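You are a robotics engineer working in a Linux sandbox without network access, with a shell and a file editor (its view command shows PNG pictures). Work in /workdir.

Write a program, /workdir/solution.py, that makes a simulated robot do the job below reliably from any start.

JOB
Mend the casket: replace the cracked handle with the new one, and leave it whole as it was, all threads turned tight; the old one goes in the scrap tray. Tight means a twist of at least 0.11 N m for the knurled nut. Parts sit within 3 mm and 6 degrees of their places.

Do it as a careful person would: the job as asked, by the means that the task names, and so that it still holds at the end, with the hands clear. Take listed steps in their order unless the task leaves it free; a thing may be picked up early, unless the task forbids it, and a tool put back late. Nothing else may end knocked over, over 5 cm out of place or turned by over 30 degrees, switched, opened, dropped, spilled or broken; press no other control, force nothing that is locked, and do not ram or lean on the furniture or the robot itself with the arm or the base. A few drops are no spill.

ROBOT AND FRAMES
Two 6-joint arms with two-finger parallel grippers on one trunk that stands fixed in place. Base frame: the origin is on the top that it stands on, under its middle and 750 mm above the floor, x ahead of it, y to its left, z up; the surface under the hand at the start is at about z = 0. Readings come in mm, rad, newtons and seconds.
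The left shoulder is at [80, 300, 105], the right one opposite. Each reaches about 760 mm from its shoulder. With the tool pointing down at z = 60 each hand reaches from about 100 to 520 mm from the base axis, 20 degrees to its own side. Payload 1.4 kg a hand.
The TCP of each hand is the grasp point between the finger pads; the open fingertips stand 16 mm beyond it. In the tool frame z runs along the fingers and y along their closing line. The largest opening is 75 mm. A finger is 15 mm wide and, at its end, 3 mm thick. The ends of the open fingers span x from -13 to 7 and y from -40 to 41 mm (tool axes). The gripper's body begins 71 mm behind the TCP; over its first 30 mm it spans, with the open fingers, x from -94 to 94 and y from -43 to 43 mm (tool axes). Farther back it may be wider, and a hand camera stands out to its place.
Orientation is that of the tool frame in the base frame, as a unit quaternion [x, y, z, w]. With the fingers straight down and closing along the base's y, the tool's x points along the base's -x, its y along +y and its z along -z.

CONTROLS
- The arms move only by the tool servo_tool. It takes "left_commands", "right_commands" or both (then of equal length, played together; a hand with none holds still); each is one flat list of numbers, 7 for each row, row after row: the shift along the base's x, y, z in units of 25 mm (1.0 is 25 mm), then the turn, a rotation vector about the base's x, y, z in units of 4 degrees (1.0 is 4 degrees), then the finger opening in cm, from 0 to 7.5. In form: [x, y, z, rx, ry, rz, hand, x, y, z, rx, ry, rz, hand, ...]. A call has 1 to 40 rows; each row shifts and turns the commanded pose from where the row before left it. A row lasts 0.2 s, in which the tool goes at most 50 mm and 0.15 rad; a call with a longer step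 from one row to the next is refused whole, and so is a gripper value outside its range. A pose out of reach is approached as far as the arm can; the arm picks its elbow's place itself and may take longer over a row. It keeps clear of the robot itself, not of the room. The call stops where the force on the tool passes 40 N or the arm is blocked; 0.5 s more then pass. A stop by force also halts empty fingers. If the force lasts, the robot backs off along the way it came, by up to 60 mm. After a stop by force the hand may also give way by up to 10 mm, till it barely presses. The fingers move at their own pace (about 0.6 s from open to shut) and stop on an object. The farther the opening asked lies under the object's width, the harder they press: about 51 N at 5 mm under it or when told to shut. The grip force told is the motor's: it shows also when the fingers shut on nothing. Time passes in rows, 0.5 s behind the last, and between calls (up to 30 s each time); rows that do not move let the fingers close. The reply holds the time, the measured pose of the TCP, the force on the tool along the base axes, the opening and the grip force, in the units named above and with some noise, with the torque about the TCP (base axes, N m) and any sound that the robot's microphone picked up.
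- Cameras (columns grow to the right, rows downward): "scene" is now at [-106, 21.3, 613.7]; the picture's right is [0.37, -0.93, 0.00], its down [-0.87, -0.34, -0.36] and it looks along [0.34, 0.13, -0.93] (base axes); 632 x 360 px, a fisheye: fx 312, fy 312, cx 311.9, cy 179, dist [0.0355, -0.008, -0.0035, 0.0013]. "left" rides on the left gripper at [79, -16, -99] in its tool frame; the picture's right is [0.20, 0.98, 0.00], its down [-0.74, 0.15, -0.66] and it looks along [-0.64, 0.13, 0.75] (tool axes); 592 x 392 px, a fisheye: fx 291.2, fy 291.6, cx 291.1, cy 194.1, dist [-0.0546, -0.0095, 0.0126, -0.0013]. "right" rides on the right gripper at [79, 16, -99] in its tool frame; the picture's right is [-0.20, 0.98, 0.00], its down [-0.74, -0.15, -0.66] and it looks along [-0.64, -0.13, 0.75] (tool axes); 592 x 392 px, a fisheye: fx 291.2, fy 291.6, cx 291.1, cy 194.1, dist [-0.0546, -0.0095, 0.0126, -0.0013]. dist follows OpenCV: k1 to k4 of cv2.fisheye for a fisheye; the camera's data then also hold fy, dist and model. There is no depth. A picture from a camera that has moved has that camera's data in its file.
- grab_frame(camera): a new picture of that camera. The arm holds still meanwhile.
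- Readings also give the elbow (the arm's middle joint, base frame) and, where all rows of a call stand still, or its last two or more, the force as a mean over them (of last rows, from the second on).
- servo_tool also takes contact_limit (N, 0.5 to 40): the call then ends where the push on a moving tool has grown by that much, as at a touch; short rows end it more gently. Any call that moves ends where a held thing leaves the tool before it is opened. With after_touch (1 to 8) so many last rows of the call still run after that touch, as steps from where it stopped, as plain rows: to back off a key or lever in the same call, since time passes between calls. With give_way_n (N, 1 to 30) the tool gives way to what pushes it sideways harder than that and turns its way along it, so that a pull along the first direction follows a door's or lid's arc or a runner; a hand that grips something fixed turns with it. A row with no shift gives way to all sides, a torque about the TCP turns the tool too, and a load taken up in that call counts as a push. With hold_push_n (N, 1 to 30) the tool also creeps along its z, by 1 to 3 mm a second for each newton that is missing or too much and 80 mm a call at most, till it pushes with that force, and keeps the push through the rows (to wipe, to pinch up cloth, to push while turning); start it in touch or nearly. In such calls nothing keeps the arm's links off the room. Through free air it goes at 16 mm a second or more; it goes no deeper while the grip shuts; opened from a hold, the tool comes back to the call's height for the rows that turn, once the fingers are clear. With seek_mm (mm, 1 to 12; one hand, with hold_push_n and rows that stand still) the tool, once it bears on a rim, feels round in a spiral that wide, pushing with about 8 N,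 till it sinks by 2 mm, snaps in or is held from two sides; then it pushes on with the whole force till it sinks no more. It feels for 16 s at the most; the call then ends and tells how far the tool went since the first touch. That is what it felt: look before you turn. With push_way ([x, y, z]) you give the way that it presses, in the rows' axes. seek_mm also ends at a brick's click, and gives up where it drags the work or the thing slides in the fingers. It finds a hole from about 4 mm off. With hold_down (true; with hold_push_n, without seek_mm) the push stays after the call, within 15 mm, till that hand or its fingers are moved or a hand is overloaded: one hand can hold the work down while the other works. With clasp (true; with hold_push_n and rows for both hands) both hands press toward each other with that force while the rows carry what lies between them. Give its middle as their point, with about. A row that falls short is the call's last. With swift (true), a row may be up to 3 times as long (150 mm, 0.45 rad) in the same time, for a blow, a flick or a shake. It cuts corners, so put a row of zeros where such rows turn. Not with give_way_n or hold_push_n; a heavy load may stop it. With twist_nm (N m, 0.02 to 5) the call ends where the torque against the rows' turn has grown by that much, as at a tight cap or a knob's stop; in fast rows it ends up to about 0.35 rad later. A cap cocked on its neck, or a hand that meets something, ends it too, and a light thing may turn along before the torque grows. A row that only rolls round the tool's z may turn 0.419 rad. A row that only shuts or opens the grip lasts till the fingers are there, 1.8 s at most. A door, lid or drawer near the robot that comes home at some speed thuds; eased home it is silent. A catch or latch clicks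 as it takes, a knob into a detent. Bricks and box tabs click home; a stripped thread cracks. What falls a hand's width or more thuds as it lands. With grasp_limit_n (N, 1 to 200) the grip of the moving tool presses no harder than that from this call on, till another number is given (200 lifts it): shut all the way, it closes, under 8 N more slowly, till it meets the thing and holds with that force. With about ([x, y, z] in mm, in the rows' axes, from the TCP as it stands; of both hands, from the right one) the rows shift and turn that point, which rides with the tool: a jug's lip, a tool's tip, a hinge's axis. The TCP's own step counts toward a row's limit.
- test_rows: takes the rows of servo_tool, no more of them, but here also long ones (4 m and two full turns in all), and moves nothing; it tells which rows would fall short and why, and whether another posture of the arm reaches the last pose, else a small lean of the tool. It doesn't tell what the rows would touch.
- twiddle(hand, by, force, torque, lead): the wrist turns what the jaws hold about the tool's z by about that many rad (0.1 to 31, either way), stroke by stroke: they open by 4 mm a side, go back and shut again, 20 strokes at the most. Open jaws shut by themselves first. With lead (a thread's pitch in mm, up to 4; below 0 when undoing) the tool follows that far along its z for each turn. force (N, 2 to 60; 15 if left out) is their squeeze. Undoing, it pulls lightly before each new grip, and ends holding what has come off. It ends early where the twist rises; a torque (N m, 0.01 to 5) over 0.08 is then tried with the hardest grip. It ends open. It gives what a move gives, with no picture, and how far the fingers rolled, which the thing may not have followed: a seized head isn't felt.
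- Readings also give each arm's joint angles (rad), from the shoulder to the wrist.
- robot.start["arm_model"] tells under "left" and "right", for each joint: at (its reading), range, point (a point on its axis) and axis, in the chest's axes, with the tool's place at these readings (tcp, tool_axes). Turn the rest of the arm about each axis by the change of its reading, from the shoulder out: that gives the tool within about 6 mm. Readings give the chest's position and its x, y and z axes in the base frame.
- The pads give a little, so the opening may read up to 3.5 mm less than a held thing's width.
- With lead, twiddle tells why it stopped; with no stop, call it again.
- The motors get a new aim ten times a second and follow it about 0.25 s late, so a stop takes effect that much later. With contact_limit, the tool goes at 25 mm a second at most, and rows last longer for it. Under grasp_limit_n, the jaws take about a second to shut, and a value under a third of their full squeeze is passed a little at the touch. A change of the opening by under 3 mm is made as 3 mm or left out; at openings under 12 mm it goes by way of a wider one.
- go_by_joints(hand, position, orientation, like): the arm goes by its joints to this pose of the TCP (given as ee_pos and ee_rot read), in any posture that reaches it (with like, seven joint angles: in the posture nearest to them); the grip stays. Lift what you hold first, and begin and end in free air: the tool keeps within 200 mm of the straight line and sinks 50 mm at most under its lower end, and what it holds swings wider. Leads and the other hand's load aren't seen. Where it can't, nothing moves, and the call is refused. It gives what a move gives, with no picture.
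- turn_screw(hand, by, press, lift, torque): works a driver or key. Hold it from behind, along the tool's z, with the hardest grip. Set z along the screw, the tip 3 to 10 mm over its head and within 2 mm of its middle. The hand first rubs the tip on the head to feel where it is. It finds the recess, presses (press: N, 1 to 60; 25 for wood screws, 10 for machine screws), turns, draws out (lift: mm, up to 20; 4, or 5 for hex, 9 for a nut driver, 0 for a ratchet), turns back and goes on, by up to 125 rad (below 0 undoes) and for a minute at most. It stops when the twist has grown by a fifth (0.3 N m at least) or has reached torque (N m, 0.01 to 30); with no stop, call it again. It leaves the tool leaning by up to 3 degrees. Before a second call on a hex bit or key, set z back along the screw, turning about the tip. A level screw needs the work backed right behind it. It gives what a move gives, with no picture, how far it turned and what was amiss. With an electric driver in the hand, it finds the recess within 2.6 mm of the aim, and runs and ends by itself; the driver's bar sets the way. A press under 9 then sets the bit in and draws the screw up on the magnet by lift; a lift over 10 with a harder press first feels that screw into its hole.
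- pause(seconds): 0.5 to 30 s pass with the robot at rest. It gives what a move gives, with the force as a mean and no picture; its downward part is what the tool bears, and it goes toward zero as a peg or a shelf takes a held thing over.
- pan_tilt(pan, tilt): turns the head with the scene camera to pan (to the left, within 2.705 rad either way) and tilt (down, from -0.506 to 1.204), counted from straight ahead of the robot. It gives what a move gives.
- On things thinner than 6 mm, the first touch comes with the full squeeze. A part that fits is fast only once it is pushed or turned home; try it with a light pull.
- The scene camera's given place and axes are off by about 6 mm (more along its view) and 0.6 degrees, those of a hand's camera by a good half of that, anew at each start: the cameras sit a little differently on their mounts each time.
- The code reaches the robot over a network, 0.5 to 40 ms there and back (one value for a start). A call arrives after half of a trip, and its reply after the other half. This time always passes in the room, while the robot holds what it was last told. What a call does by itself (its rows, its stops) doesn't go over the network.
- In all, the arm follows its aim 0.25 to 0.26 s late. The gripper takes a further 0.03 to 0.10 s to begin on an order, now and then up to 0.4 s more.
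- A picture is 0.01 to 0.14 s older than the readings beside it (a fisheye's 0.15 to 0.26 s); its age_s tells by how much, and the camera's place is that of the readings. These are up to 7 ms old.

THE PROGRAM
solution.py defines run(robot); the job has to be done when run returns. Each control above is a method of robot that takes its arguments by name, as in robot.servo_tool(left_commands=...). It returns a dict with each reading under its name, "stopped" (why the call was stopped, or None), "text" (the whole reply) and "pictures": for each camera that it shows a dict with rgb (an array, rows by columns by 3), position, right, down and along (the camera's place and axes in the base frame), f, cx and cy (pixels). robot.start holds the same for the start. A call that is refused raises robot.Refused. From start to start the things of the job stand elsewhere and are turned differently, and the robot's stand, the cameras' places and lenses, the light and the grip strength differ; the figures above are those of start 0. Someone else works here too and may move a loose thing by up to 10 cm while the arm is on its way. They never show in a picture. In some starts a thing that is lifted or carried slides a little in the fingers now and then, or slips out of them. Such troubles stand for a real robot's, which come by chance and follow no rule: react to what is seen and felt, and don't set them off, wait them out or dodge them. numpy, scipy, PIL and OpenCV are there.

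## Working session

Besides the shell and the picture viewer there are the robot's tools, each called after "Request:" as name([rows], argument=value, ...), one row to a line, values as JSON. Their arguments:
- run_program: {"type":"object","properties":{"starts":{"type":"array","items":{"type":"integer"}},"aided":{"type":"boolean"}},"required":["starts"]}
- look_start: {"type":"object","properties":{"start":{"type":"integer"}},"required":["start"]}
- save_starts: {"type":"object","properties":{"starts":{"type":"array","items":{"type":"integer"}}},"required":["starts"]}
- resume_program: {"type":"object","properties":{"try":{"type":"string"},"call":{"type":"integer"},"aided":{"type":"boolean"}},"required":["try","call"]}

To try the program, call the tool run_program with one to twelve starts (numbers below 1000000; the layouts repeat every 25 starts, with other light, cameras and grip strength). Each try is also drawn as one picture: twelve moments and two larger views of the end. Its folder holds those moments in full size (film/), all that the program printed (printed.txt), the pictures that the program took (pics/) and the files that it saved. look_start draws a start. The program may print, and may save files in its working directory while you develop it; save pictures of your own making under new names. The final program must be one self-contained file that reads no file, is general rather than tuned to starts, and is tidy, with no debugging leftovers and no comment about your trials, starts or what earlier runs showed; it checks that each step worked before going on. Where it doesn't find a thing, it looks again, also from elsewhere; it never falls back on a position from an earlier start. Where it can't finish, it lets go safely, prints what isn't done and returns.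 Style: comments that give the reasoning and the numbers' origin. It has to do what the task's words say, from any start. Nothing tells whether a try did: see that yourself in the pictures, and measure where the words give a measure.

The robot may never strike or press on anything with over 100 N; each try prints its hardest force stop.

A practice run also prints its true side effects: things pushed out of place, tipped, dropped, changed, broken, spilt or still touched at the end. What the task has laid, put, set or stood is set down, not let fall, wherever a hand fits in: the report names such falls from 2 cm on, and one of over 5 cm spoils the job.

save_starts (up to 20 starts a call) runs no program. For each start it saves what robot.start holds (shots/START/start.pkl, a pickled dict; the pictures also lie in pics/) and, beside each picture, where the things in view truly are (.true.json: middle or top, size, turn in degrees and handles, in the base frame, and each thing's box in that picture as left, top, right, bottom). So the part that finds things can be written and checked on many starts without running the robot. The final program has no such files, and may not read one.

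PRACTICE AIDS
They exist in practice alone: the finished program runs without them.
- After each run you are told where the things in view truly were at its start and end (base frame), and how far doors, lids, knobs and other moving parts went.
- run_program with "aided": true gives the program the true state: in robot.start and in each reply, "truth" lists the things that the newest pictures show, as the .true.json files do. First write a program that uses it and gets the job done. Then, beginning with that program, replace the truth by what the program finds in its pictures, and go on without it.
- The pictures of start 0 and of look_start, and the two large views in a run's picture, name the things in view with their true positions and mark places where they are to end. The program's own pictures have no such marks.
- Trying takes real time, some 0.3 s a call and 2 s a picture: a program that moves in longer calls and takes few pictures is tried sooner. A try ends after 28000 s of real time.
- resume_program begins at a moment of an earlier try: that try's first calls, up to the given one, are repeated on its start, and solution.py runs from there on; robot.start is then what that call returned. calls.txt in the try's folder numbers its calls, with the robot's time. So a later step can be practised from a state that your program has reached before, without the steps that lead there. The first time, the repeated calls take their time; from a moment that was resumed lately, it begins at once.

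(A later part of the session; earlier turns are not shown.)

View /workdir/pics/a.png

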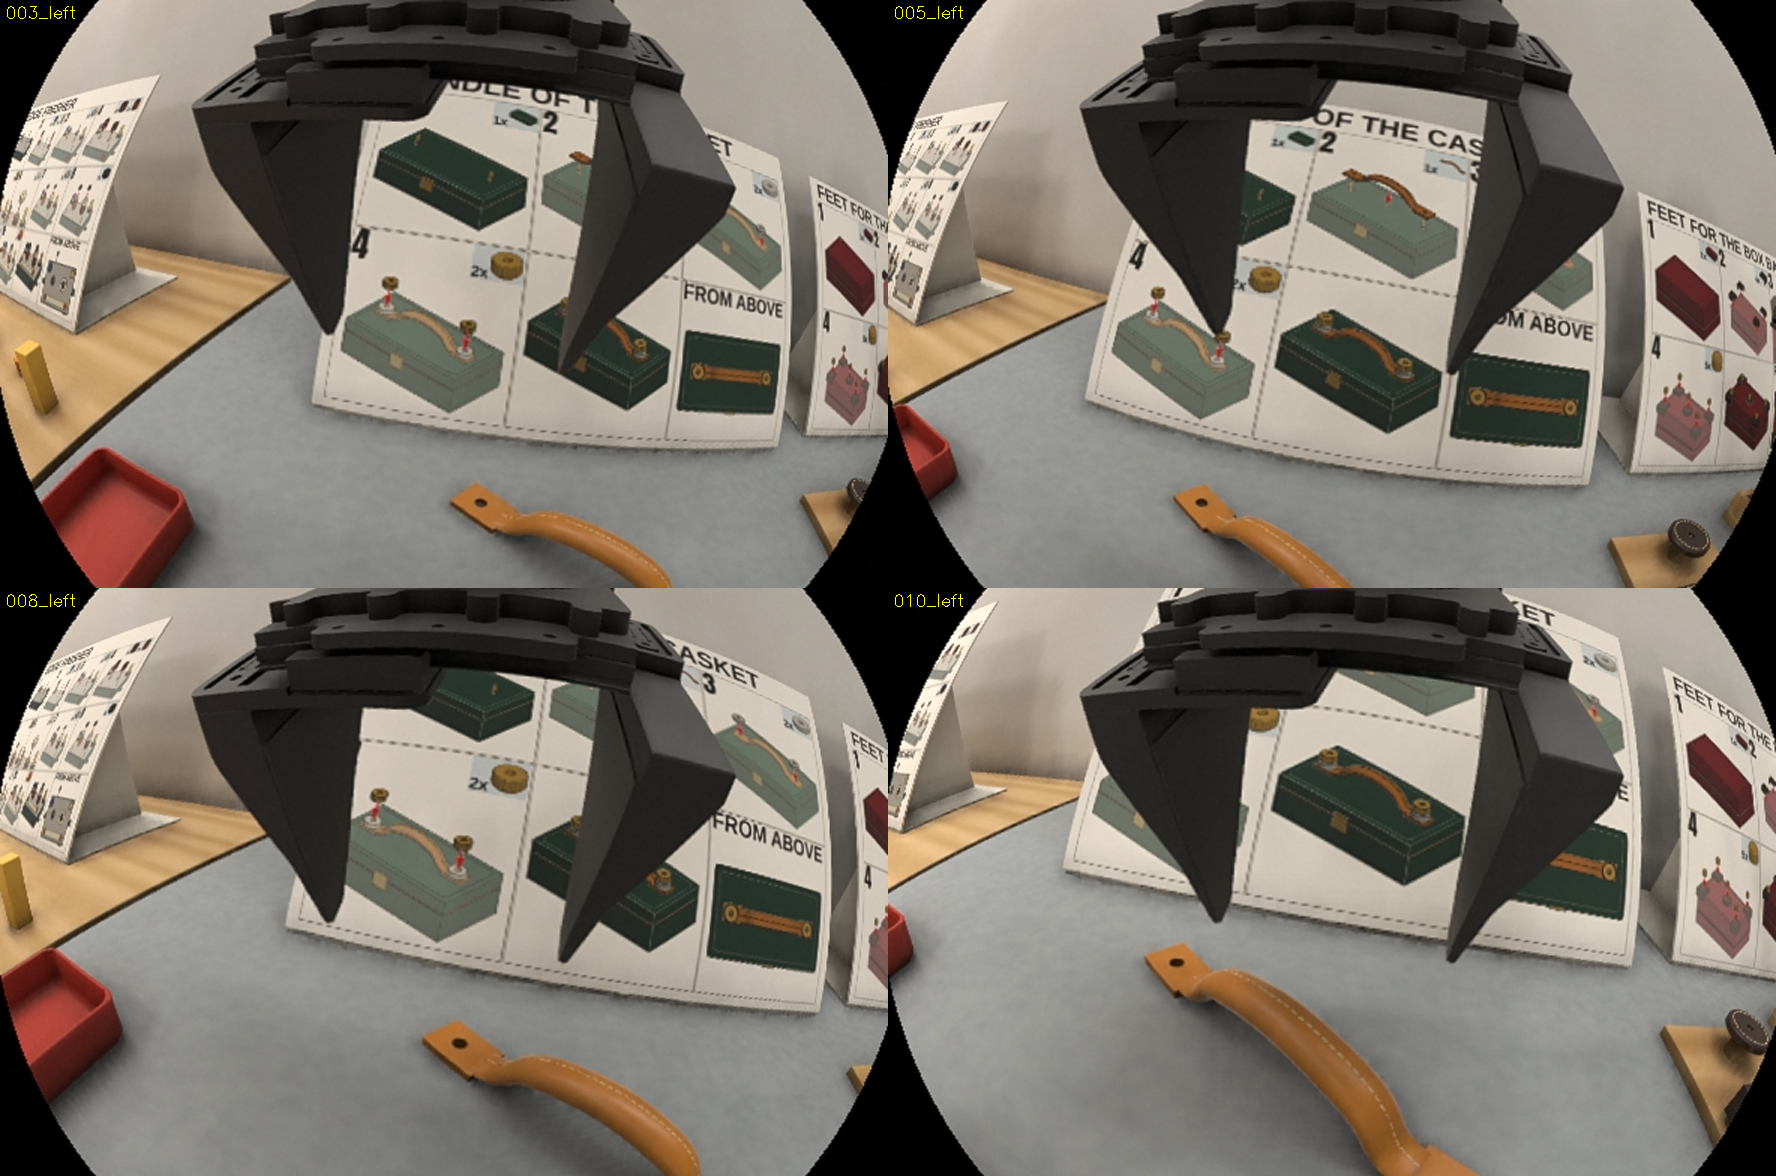

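View /workdir/pics/b.png

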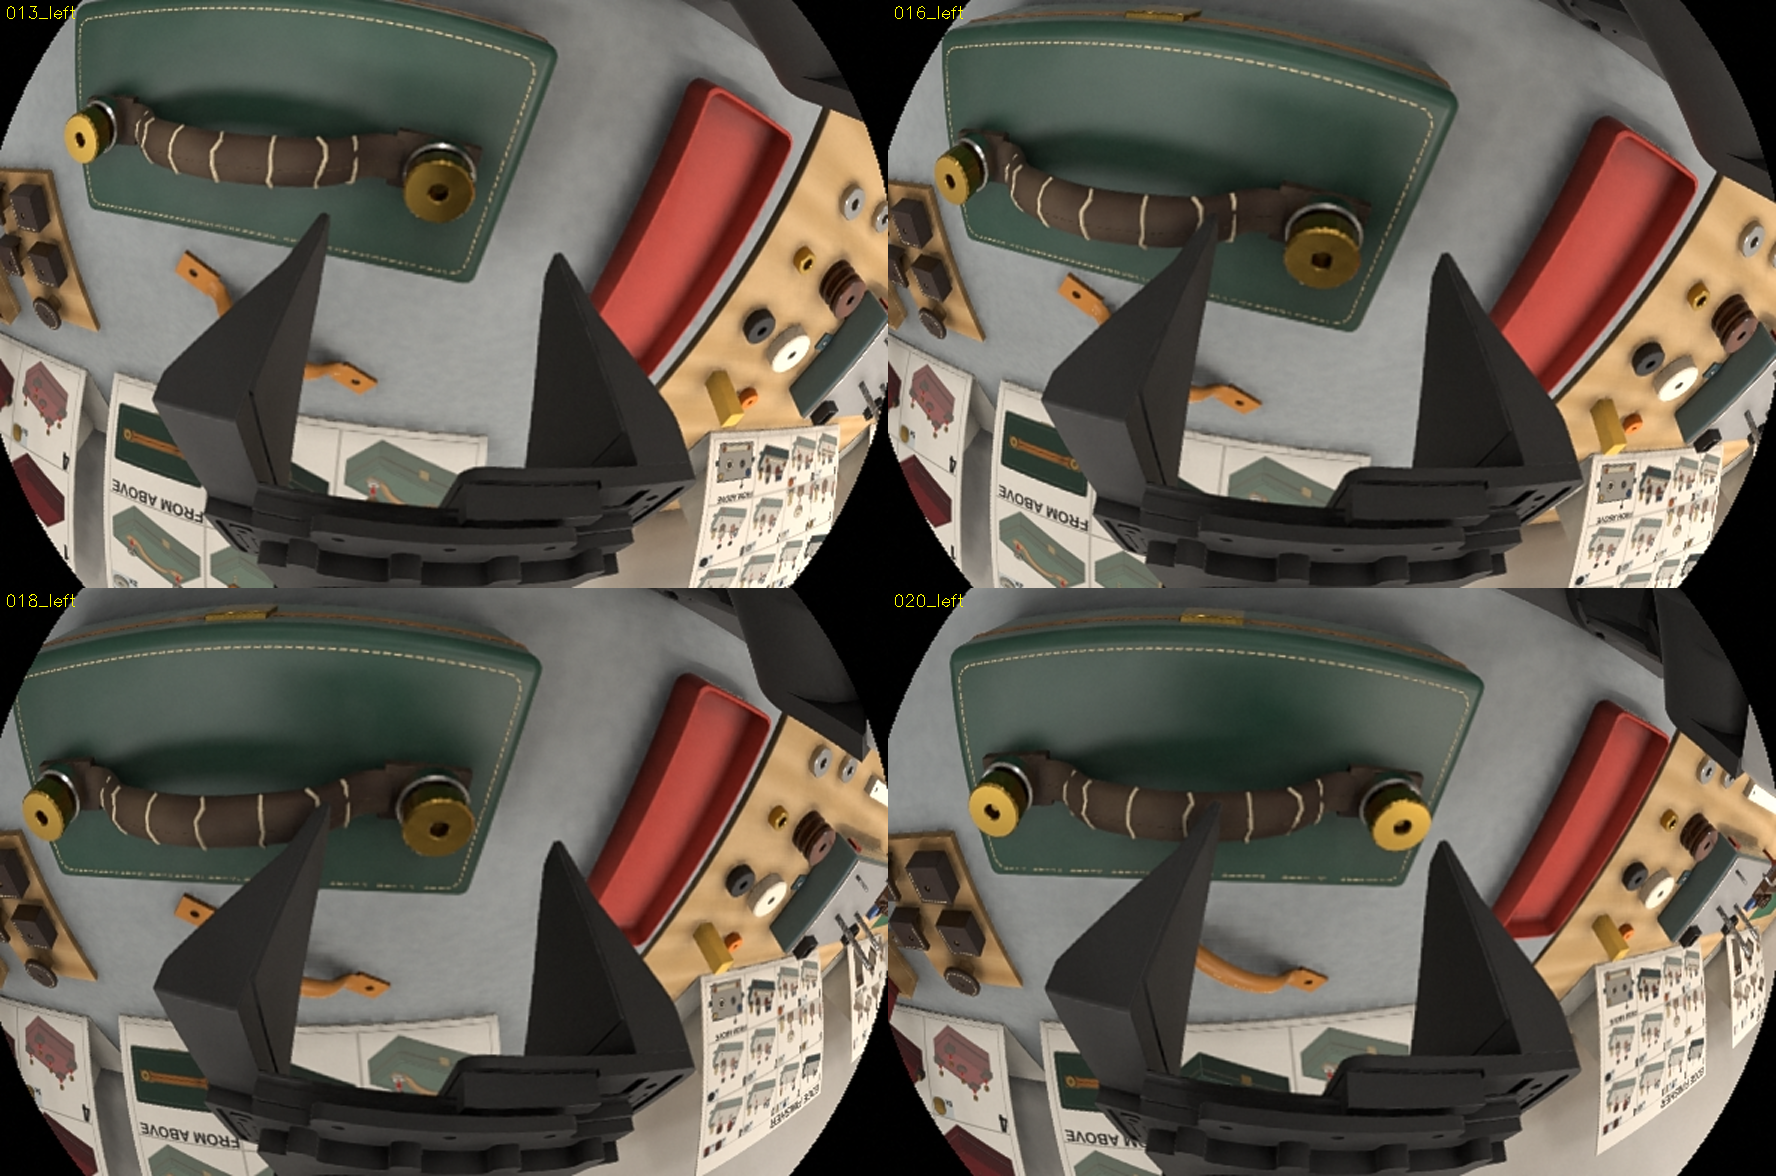

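```bash
cd /workdir; grep -o "{'name': 'handle collar'[^}]*}" runs/003_start0/printed.txt | head -3;  grep -o "{'name': 'leaflet'[^}]*}" runs/003_start0/printed.txt | sort | uniq -c; sed -n 1,28p runs/003_start0/printed.txt | cut -c1-400; python3 - <<'EOF'
import json,pickle
for s in range(25):
    d=pickle.load(open(f'/workdir/shots/{s}/start.pkl','rb'))
    p=d['pictures']
    print(s,[(c,p[c]['f'],p[c]['cx'],p[c]['cy'],p[c]['rgb'].shape) for c in p], p['left']['dist'])
EOF
python3 - <<'EOF'
import cv2
im=cv2.imread('/workdir/runs/003_start0/pics/016_left.png')
a=cv2.resize(im[100:220,230:350],None,fx=6,fy=6,interpolation=cv2.INTER_CUBIC)
b=cv2.resize(im[60:180,0:120],None,fx=6,fy=6,interpolation=cv2.INTER_CUBIC)
import numpy as np
cv2.imwrite('/workdir/pics/a.png',np.hstack([a,b]))
EOF
```

```text
{'name': 'handle collar', 'centre': [205.0, 202.0, 71.0], 'size': [27.0, 27.0, 8.0], 'yaw': -92.0, 'tilt': 0, 'foot_top_z': [67.0, 75.0]}
{'name': 'handle collar', 'centre': [199.0, 42.0, 71.0], 'size': [27.0, 27.0, 8.0], 'yaw': -92.0, 'tilt': 0, 'foot_top_z': [67.0, 75.0]}
{'name': 'handle collar', 'centre': [205.0, 202.0, 71.0], 'size': [27.0, 27.0, 8.0], 'yaw': -92.0, 'tilt': 0, 'foot_top_z': [67.0, 75.0]}
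      4 {'name': 'leaflet', 'centre': [602.0, 109.0, 133.0], 'size': [420.0, 193.0, 265.0], 'yaw': -86.0, 'tilt': 0, 'foot_top_z': [0.0, 265.0]}
      5 {'name': 'leaflet', 'centre': [639.0, -380.0, 133.0], 'size': [420.0, 193.0, 265.0], 'yaw': -90.0, 'tilt': 0, 'foot_top_z': [0.0, 265.0]}
time_s: 1.0
left_ee_pos: [398.1, 294.1, 152.6]
left_ee_rot: [-0.003, 1.0, -0.006, 0.008]
left_ft_force: [-5.5, -0.2, -3.7]
left_moment: [-0.01, -0.04, -0.01]
left_gripper_width: 75.0
left_grip_force: 0.0
left_joint angles: [0.01, 0.433, 0.0, 1.183, 1.51, 1.559, 0.016]
left_elbow: [190.9, 299.1, 345.0]
left hand out of reach, approached as far as the arm can: row 2 (row 2: joint 4 at its end (1 is at the shoulder); short by 20.0 mm and 0.0 rad)
right_ee_pos: [398.3, -293.7, 124.8]
right_ee_rot: [0.0, 1.0, 0.005, -0.004]
right_ft_force: [-1.1, -0.1, 1.0]
right_moment: [-0.04, 0.0, -0.03]
right_gripper_width: 75.0
right_grip_force: 0.2
right_joint angles: [0.012, 0.442, 0.0, 1.286, 1.422, 1.56, 0.012]
right_elbow: [192.8, -298.0, 344.2]
left joints allow a turn about the tool's z of: [2.094, -2.094]
chest position: [0.0, 0.0, 105.1]
chest axes: [[1.0, 0.0, 0.0], [0.0, 1.0, 0.0], [0.0, 0.0, 1.0]]
head pan, tilt: [0.375, 1.201]
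dict_keys(['stopped', 'text', 'time_s', 'left_ee_pos', 'left_ee_rot', 'left_ft_force', 'left_moment', 'left_gripper_width', 'left_grip_force', 'left_joint angles', 'left_elbow', 'left hand out of reach, approached as far as the arm can', 'right_ee_pos', 'right_ee_rot', 'right_ft_force', 'right_moment', 'right_gripper_width', 'right_grip_force', 'right_joint angles', 'right_elbow', "left joints all
time_s: 2.7
left_ee_pos: [374.8, 202.5, 148.7]
left_ee_rot: [0.015, 0.961, -0.005, 0.275]
left_ft_force: [3.3, -1.1, 2.9]
left_moment: [0.04, 0.1, -0.01]
0 [('scene', 312.0, 311.9, 179.0, (360, 632, 3)), ('right', 291.2, 291.1, 194.1, (392, 592, 3)), ('left', 291.2, 291.1, 194.1, (392, 592, 3))] [-0.0546 -0.0095  0.0126 -0.0013]
1 [('scene', 312.0, 311.9, 179.0, (360, 632, 3)), ('right', 291.2, 291.1, 194.1, (392, 592, 3)), ('left', 291.2, 291.1, 194.1, (392, 592, 3))] [-0.0546 -0.0095  0.0126 -0.0013]
2 [('scene', 312.0, 311.9, 179.0, (360, 632, 3)), ('right', 291.2, 291.1, 194.1, (392, 592, 3)), ('left', 291.2, 291.1, 194.1, (392, 592, 3))] [-0.0546 -0.0095  0.0126 -0.0013]
3 [('scene', 312.0, 311.9, 179.0, (360, 632, 3)), ('right', 291.2, 291.1, 194.1, (392, 592, 3)), ('left', 291.2, 291.1, 194.1, (392, 592, 3))] [-0.0546 -0.0095  0.0126 -0.0013]
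4 [('scene', 312.0, 311.9, 179.0, (360, 632, 3)), ('right', 291.2, 291.1, 194.1, (392, 592, 3)), ('left', 291.2, 291.1, 194.1, (392, 592, 3))] [-0.0546 -0.0095  0.0126 -0.0013]
5 [('scene', 312.0, 311.9, 179.0, (360, 632, 3)), ('right', 291.2, 291.1, 194.1, (392, 592, 3)), ('left', 291.2, 291.1, 194.1, (392, 592, 3))] [-0.0546 -0.0095  0.0126 -0.0013]
6 [('scene', 312.0, 311.9, 179.0, (360, 632, 3)), ('right', 291.2, 291.1, 194.1, (392, 592, 3)), ('left', 291.2, 291.1, 194.1, (392, 592, 3))] [-0.0546 -0.0095  0.0126 -0.0013]
7 [('scene', 312.0, 311.9, 179.0, (360, 632, 3)), ('right', 291.2, 291.1, 194.1, (392, 592, 3)), ('left', 291.2, 291.1, 194.1, (392, 592, 3))] [-0.0546 -0.0095  0.0126 -0.0013]
8 [('scene', 312.0, 311.9, 179.0, (360, 632, 3)), ('right', 291.2, 291.1, 194.1, (392, 592, 3)), ('left', 291.2, 291.1, 194.1, (392, 592, 3))] [-0.0546 -0.0095  0.0126 -0.0013]
9 [('scene', 312.0, 311.9, 179.0, (360, 632, 3)), ('right', 291.2, 291.1, 194.1, (392, 592, 3)), ('left', 291.2, 291.1, 194.1, (392, 592, 3))] [-0.0546 -0.0095  0.0126 -0.0013]
10 [('scene', 312.0, 311.9, 179.0, (360, 632, 3)), ('right', 291.2, 291.1, 194.1, (392, 592, 3)), ('left', 291.2, 291.1, 194.1, (392, 592, 3))] [-0.0546 -0.0095  0.0126 -0.0013]
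11 [('scene', 312.0, 311.9, 179.0, (360, 632, 3)), ('right', 291.2, 291.1, 194.1, (392, 592, 3)), ('left', 291.2, 291.1, 194.1, (392, 592, 3))] [-0.0546 -0.0095  0.0126 -0.0013]
12 [('scene', 312.0, 311.9, 179.0, (360, 632, 3)), ('right', 291.2, 291.1, 194.1, (392, 592, 3)), ('left', 291.2, 291.1, 194.1, (392, 592, 3))] [-0.0546 -0.0095  0.0126 -0.0013]
13 [('scene', 312.0, 311.9, 179.0, (360, 632, 3)), ('right', 291.2, 291.1, 194.1, (392, 592, 3)), ('left', 291.2, 291.1, 194.1, (392, 592, 3))] [-0.0546 -0.0095  0.0126 -0.0013]
14 [('scene', 312.0, 311.9, 179.0, (360, 632, 3)), ('right', 291.2, 291.1, 194.1, (392, 592, 3)), ('left', 291.2, 291.1, 194.1, (392, 592, 3))] [-0.0546 -0.0095  0.0126 -0.0013]
15 [('scene', 312.0, 311.9, 179.0, (360, 632, 3)), ('right', 291.2, 291.1, 194.1, (392, 592, 3)), ('left', 291.2, 291.1, 194.1, (392, 592, 3))] [-0.0546 -0.0095  0.0126 -0.0013]
16 [('scene', 312.0, 311.9, 179.0, (360, 632, 3)), ('right', 291.2, 291.1, 194.1, (392, 592, 3)), ('left', 291.2, 291.1, 194.1, (392, 592, 3))] [-0.0546 -0.0095  0.0126 -0.0013]
17 [('scene', 312.0, 311.9, 179.0, (360, 632, 3)), ('right', 291.2, 291.1, 194.1, (392, 592, 3)), ('left', 291.2, 291.1, 194.1, (392, 592, 3))] [-0.0546 -0.0095  0.0126 -0.0013]
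18 [('scene', 312.0, 311.9, 179.0, (360, 632, 3)), ('right', 291.2, 291.1, 194.1, (392, 592, 3)), ('left', 291.2, 291.1, 194.1, (392, 592, 3))] [-0.0546 -0.0095  0.0126 -0.0013]
19 [('scene', 312.0, 311.9, 179.0, (360, 632, 3)), ('right', 291.2, 291.1, 194.1, (392, 592, 3)), ('left', 291.2, 291.1, 194.1, (392, 592, 3))] [-0.0546 -0.0095  0.0126 -0.0013]
20 [('scene', 312.0, 311.9, 179.0, (360, 632, 3)), ('right', 291.2, 291.1, 194.1, (392, 592, 3)), ('left', 291.2, 291.1, 194.1, (392, 592, 3))] [-0.0546 -0.0095  0.0126 -0.0013]
21 [('scene', 312.0, 311.9, 179.0, (360, 632, 3)), ('right', 291.2, 291.1, 194.1, (392, 592, 3)), ('left', 291.2, 291.1, 194.1, (392, 592, 3))] [-0.0546 -0.0095  0.0126 -0.0013]
22 [('scene', 312.0, 311.9, 179.0, (360, 632, 3)), ('right', 291.2, 291.1, 194.1, (392, 592, 3)), ('left', 291.2, 291.1, 194.1, (392, 592, 3))] [-0.0546 -0.0095  0.0126 -0.0013]
23 [('scene', 312.0, 311.9, 179.0, (360, 632, 3)), ('right', 291.2, 291.1, 194.1, (392, 592, 3)), ('left', 291.2, 291.1, 194.1, (392, 592, 3))] [-0.0546 -0.0095  0.0126 -0.0013]
24 [('scene', 312.0, 311.9, 179.0, (360, 632, 3)), ('right', 291.2, 291.1, 194.1, (392, 592, 3)), ('left', 291.2, 291.1, 194.1, (392, 592, 3))] [-0.0546 -0.0095  0.0126 -0.0013]
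```

View /workdir/pics/a.png

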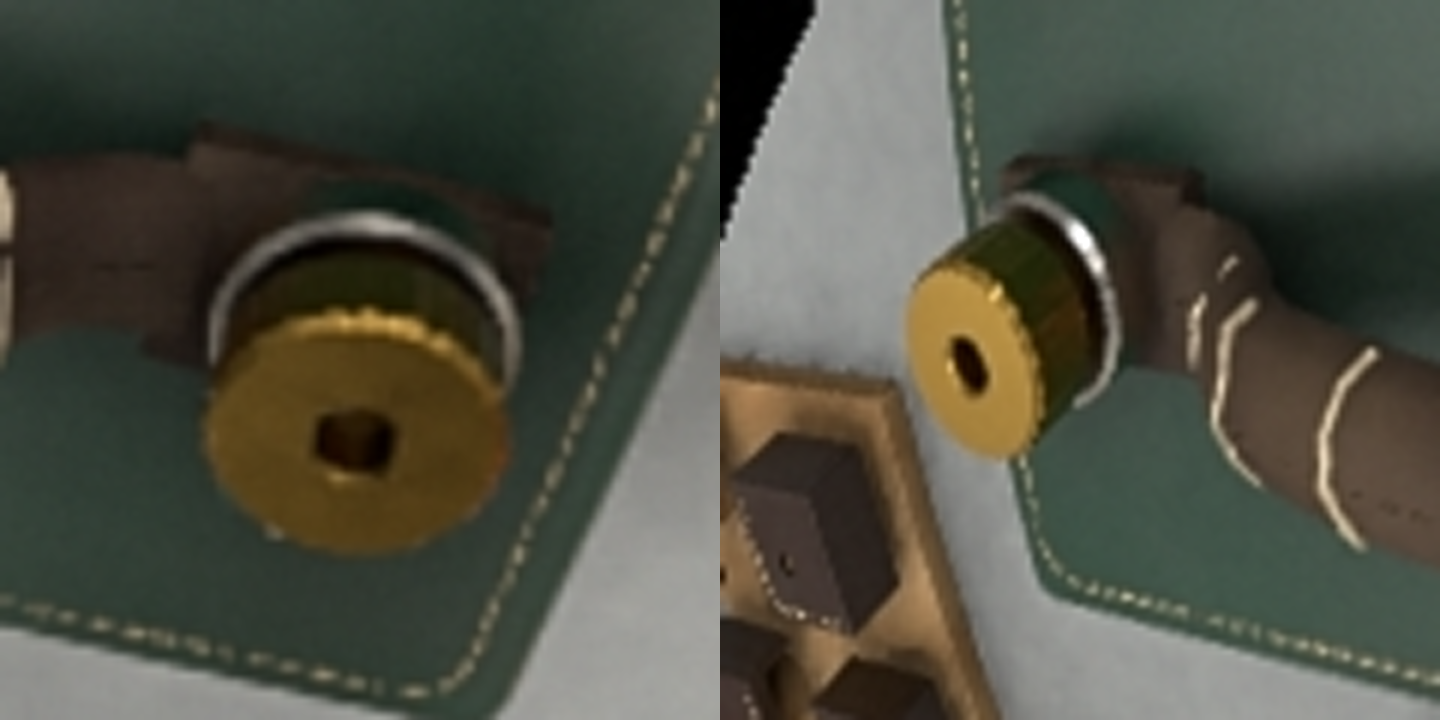

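```bash
cd /workdir; cat > kin.py <<'EOF'
import numpy as np
from scipy.spatial.transform import Rotation as Rot
J=[0,1,3,4,5,6]
def rodr(a,t):
    K=np.array([[0,-a[2],a[1]],[a[2],0,-a[0]],[-a[1],a[0],0]])
    return np.eye(3)+np.sin(t)*K+(1-np.cos(t))*K@K
class Kin:
    def __init__(s,start,h):
        m=start['arm_model'][h]
        c=np.array(start['chest position']); A=np.array(start['chest axes']).T
        s.at=np.array(m['at'])[J]; s.lim=np.array(m['range'])[J]
        s.pt=np.array(m['point'])[J]@A.T+c; s.ax=np.array(m['axis'])[J]@A.T
        s.ax/=np.linalg.norm(s.ax,axis=1)[:,None]
        s.p0=A@np.array(m['tcp'])+c; s.R0=Rot.from_matrix(A@np.array(m['tool_axes']).T).as_matrix()
    def fk(s,q,jac=False):
        R=np.eye(3); t=np.zeros(3); ax=[];pt=[]
        for i in range(6):
            ax.append(R@s.ax[i]); pt.append(R@s.pt[i]+t)
            Ri=rodr(s.ax[i],q[i]-s.at[i]); t=t+R@(s.pt[i]-Ri@s.pt[i]); R=R@Ri
        p=R@s.p0+t; R=R@s.R0
        if jac:
            ax=np.array(ax); return p,R,np.vstack([np.cross(ax,p-np.array(pt)).T,ax.T])
        return p,R
    def ik(s,p,R,q):
        q=np.array(q,float)
        for _ in range(40):
            p1,R1,Jm=s.fk(q,True)
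            e=np.r_[p-p1,200*Rot.from_matrix(R@R1.T).as_rotvec()]
            if np.linalg.norm(e)<0.01: break
            Jm[3:]*=200
            d=np.linalg.solve(Jm.T@Jm+4*np.eye(6),Jm.T@e)
            q+=d*min(1,0.4/np.abs(d).max())
        return q,np.linalg.norm(e)
EOF
cat > solution.py <<'EOF'
import numpy as np, cv2, pickle, sys, time
from scipy.spatial.transform import Rotation as Rot
EOF
cat kin.py >> solution.py
cat >> solution.py <<'EOF'
DOWN=np.diag([-1.,1,-1])
def Rz(d): return rodr([0,0,1],np.radians(d))
def run(robot):
    st=robot.start; h='left'
    K=Kin(st,h); log=[]
    cmd=[np.array(st['left_ee_pos']),Rot.from_quat(st['left_ee_rot']).as_matrix()]
    def rec(tag,r):
        d={k:v for k,v in r.items() if k!='pictures'}; d['tag']=tag; d['cmd']=[cmd[0].copy(),cmd[1].copy()]
        d['pictures']=r['pictures']; d['wall']=time.time()
        log.append(d)
        if 'out of reach' in r['text'] or r['stopped']: print(tag,r['text'])
        return r
    def go(p,R,w=7.5,tag='go',step=30):
        p0,R0=cmd
        d=np.array(p,float)-p0; rv=Rot.from_matrix(R@R0.T).as_rotvec()
        n=int(max(np.linalg.norm(d)/step,np.linalg.norm(rv)/0.12))+1
        rows=[*(d/n/25),*(np.degrees(rv)/n/4),w]*n
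        r=robot.servo_tool(**{h+'_commands':[float(x) for x in rows]})
        cmd[:]=[np.array(p,float),R]
        return rec(tag,r)
    def wait(t=0.5): return rec('pause',robot.pause(seconds=t))
    def shot(c='left'): return rec('shot',robot.grab_frame(camera=c))
    rec('start',st)
    go([330,294,140],DOWN)
    go([220,150,145],DOWN); wait(); wait(); wait(1); wait(2); shot()
    base=np.array([220,150,145.])
    # small steps along each axis
    for ax in range(3):
        for k in [1,2,3,4,5,6,5,4,3,2,1,0,-1,-2,-3,-4,-5,-6,-4,-2,0]:
            p=base.copy(); p[ax]+=1.5*k
            go(p,DOWN,tag='step%d'%ax); wait()
        shot()
    for a in [30,60,30,0,-30,-60,-90,-120,-90,-60,-30,0]:
        go([200,170,140],Rz(a)@DOWN,tag='roll'); wait(1); shot()
    for w in [5,3.3,2.5,1.5,0]:
        go([200,170,140],DOWN,w=w); wait(1); shot()
    for p in [[240,100,140],[240,50,135],[200,40,135],[180,120,140],[260,200,140]]:
        go(p,DOWN); wait(1); shot()
    pickle.dump(log,open('log.pkl','wb'))
EOF
```

```text
(no output)
```

Request:
run_program(starts=[0], aided=true)

```text
start 0: the program ran to its end; ended at 180 s after 202 calls; force stops 0; side effects: none; picture: runs/004_start0/film.png
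truly, at the start (base frame, mm): green casket middle [201.0, 122.0, 42.0], turned -92.0 degrees; new handle middle [387.0, 112.0, 18.0], turned 56.0 degrees; knurled nut middle [205.0, 202.0, 81.0], turned -92.0 degrees; knurled nut middle [199.0, 42.0, 81.0], turned -92.0 degrees; cracked handle middle [202.0, 122.0, 79.0], turned -92.0 degrees; scrap tray top [245.0, 367.0, 4.0], turned -90.0 degrees; red box bag middle [395.0, -380.0, 56.0], turned -90.0 degrees; corner guard middle [352.0, -188.0, 21.0], turned 180.0 degrees; leather rosette middle [417.0, -155.0, 27.0], turned -90.0 degrees; corner guard middle [292.0, -188.0, 21.0], turned 180.0 degrees; peg board middle [357.0, -155.0, 15.0], turned -90.0 degrees; scrap tray middle [245.0, 367.0, 13.0], turned -90.0 degrees; corner guard middle [352.0, -122.0, 21.0], turned 90.0 degrees; corner guard middle [292.0, -122.0, 21.0], turned 90.0 degrees; beeswax stick middle [370.0, 520.0, 28.0], turned -82.0 degrees; leaflet middle [639.0, -380.0, 133.0], turned -90.0 degrees
truly, at the end (base frame, mm): green casket middle [201.0, 122.0, 42.0], turned -92.0 degrees; new handle middle [387.0, 112.0, 18.0], turned 56.0 degrees; handle collar middle [205.0, 202.0, 71.0], turned -92.0 degrees; handle collar middle [199.0, 42.0, 71.0], turned -92.0 degrees; knurled nut middle [205.0, 202.0, 81.0], turned -92.0 degrees; knurled nut middle [199.0, 42.0, 81.0], turned -92.0 degrees; cracked handle middle [202.0, 122.0, 79.0], turned -92.0 degrees; scrap tray top [245.0, 367.0, 4.0], turned -90.0 degrees; red box bag middle [395.0, -380.0, 56.0], turned -90.0 degrees; corner guard middle [352.0, -188.0, 21.0], turned 180.0 degrees; leather rosette middle [417.0, -155.0, 27.0], turned -90.0 degrees; corner guard middle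 [292.0, -188.0, 21.0], turned 180.0 degrees; peg board middle [357.0, -155.0, 15.0], turned -90.0 degrees; corner guard middle [352.0, -122.0, 21.0], turned 90.0 degrees; scrap tray middle [245.0, 367.0, 13.0], turned -90.0 degrees; corner guard middle [292.0, -122.0, 21.0], turned 90.0 degrees
```

```bash
cd /workdir; ls runs; ls runs/*4_start0 | head
```

```text
003_start0
004_start0
calls.txt
film
film.png
log.pkl
pics
printed.txt
solution.py
```

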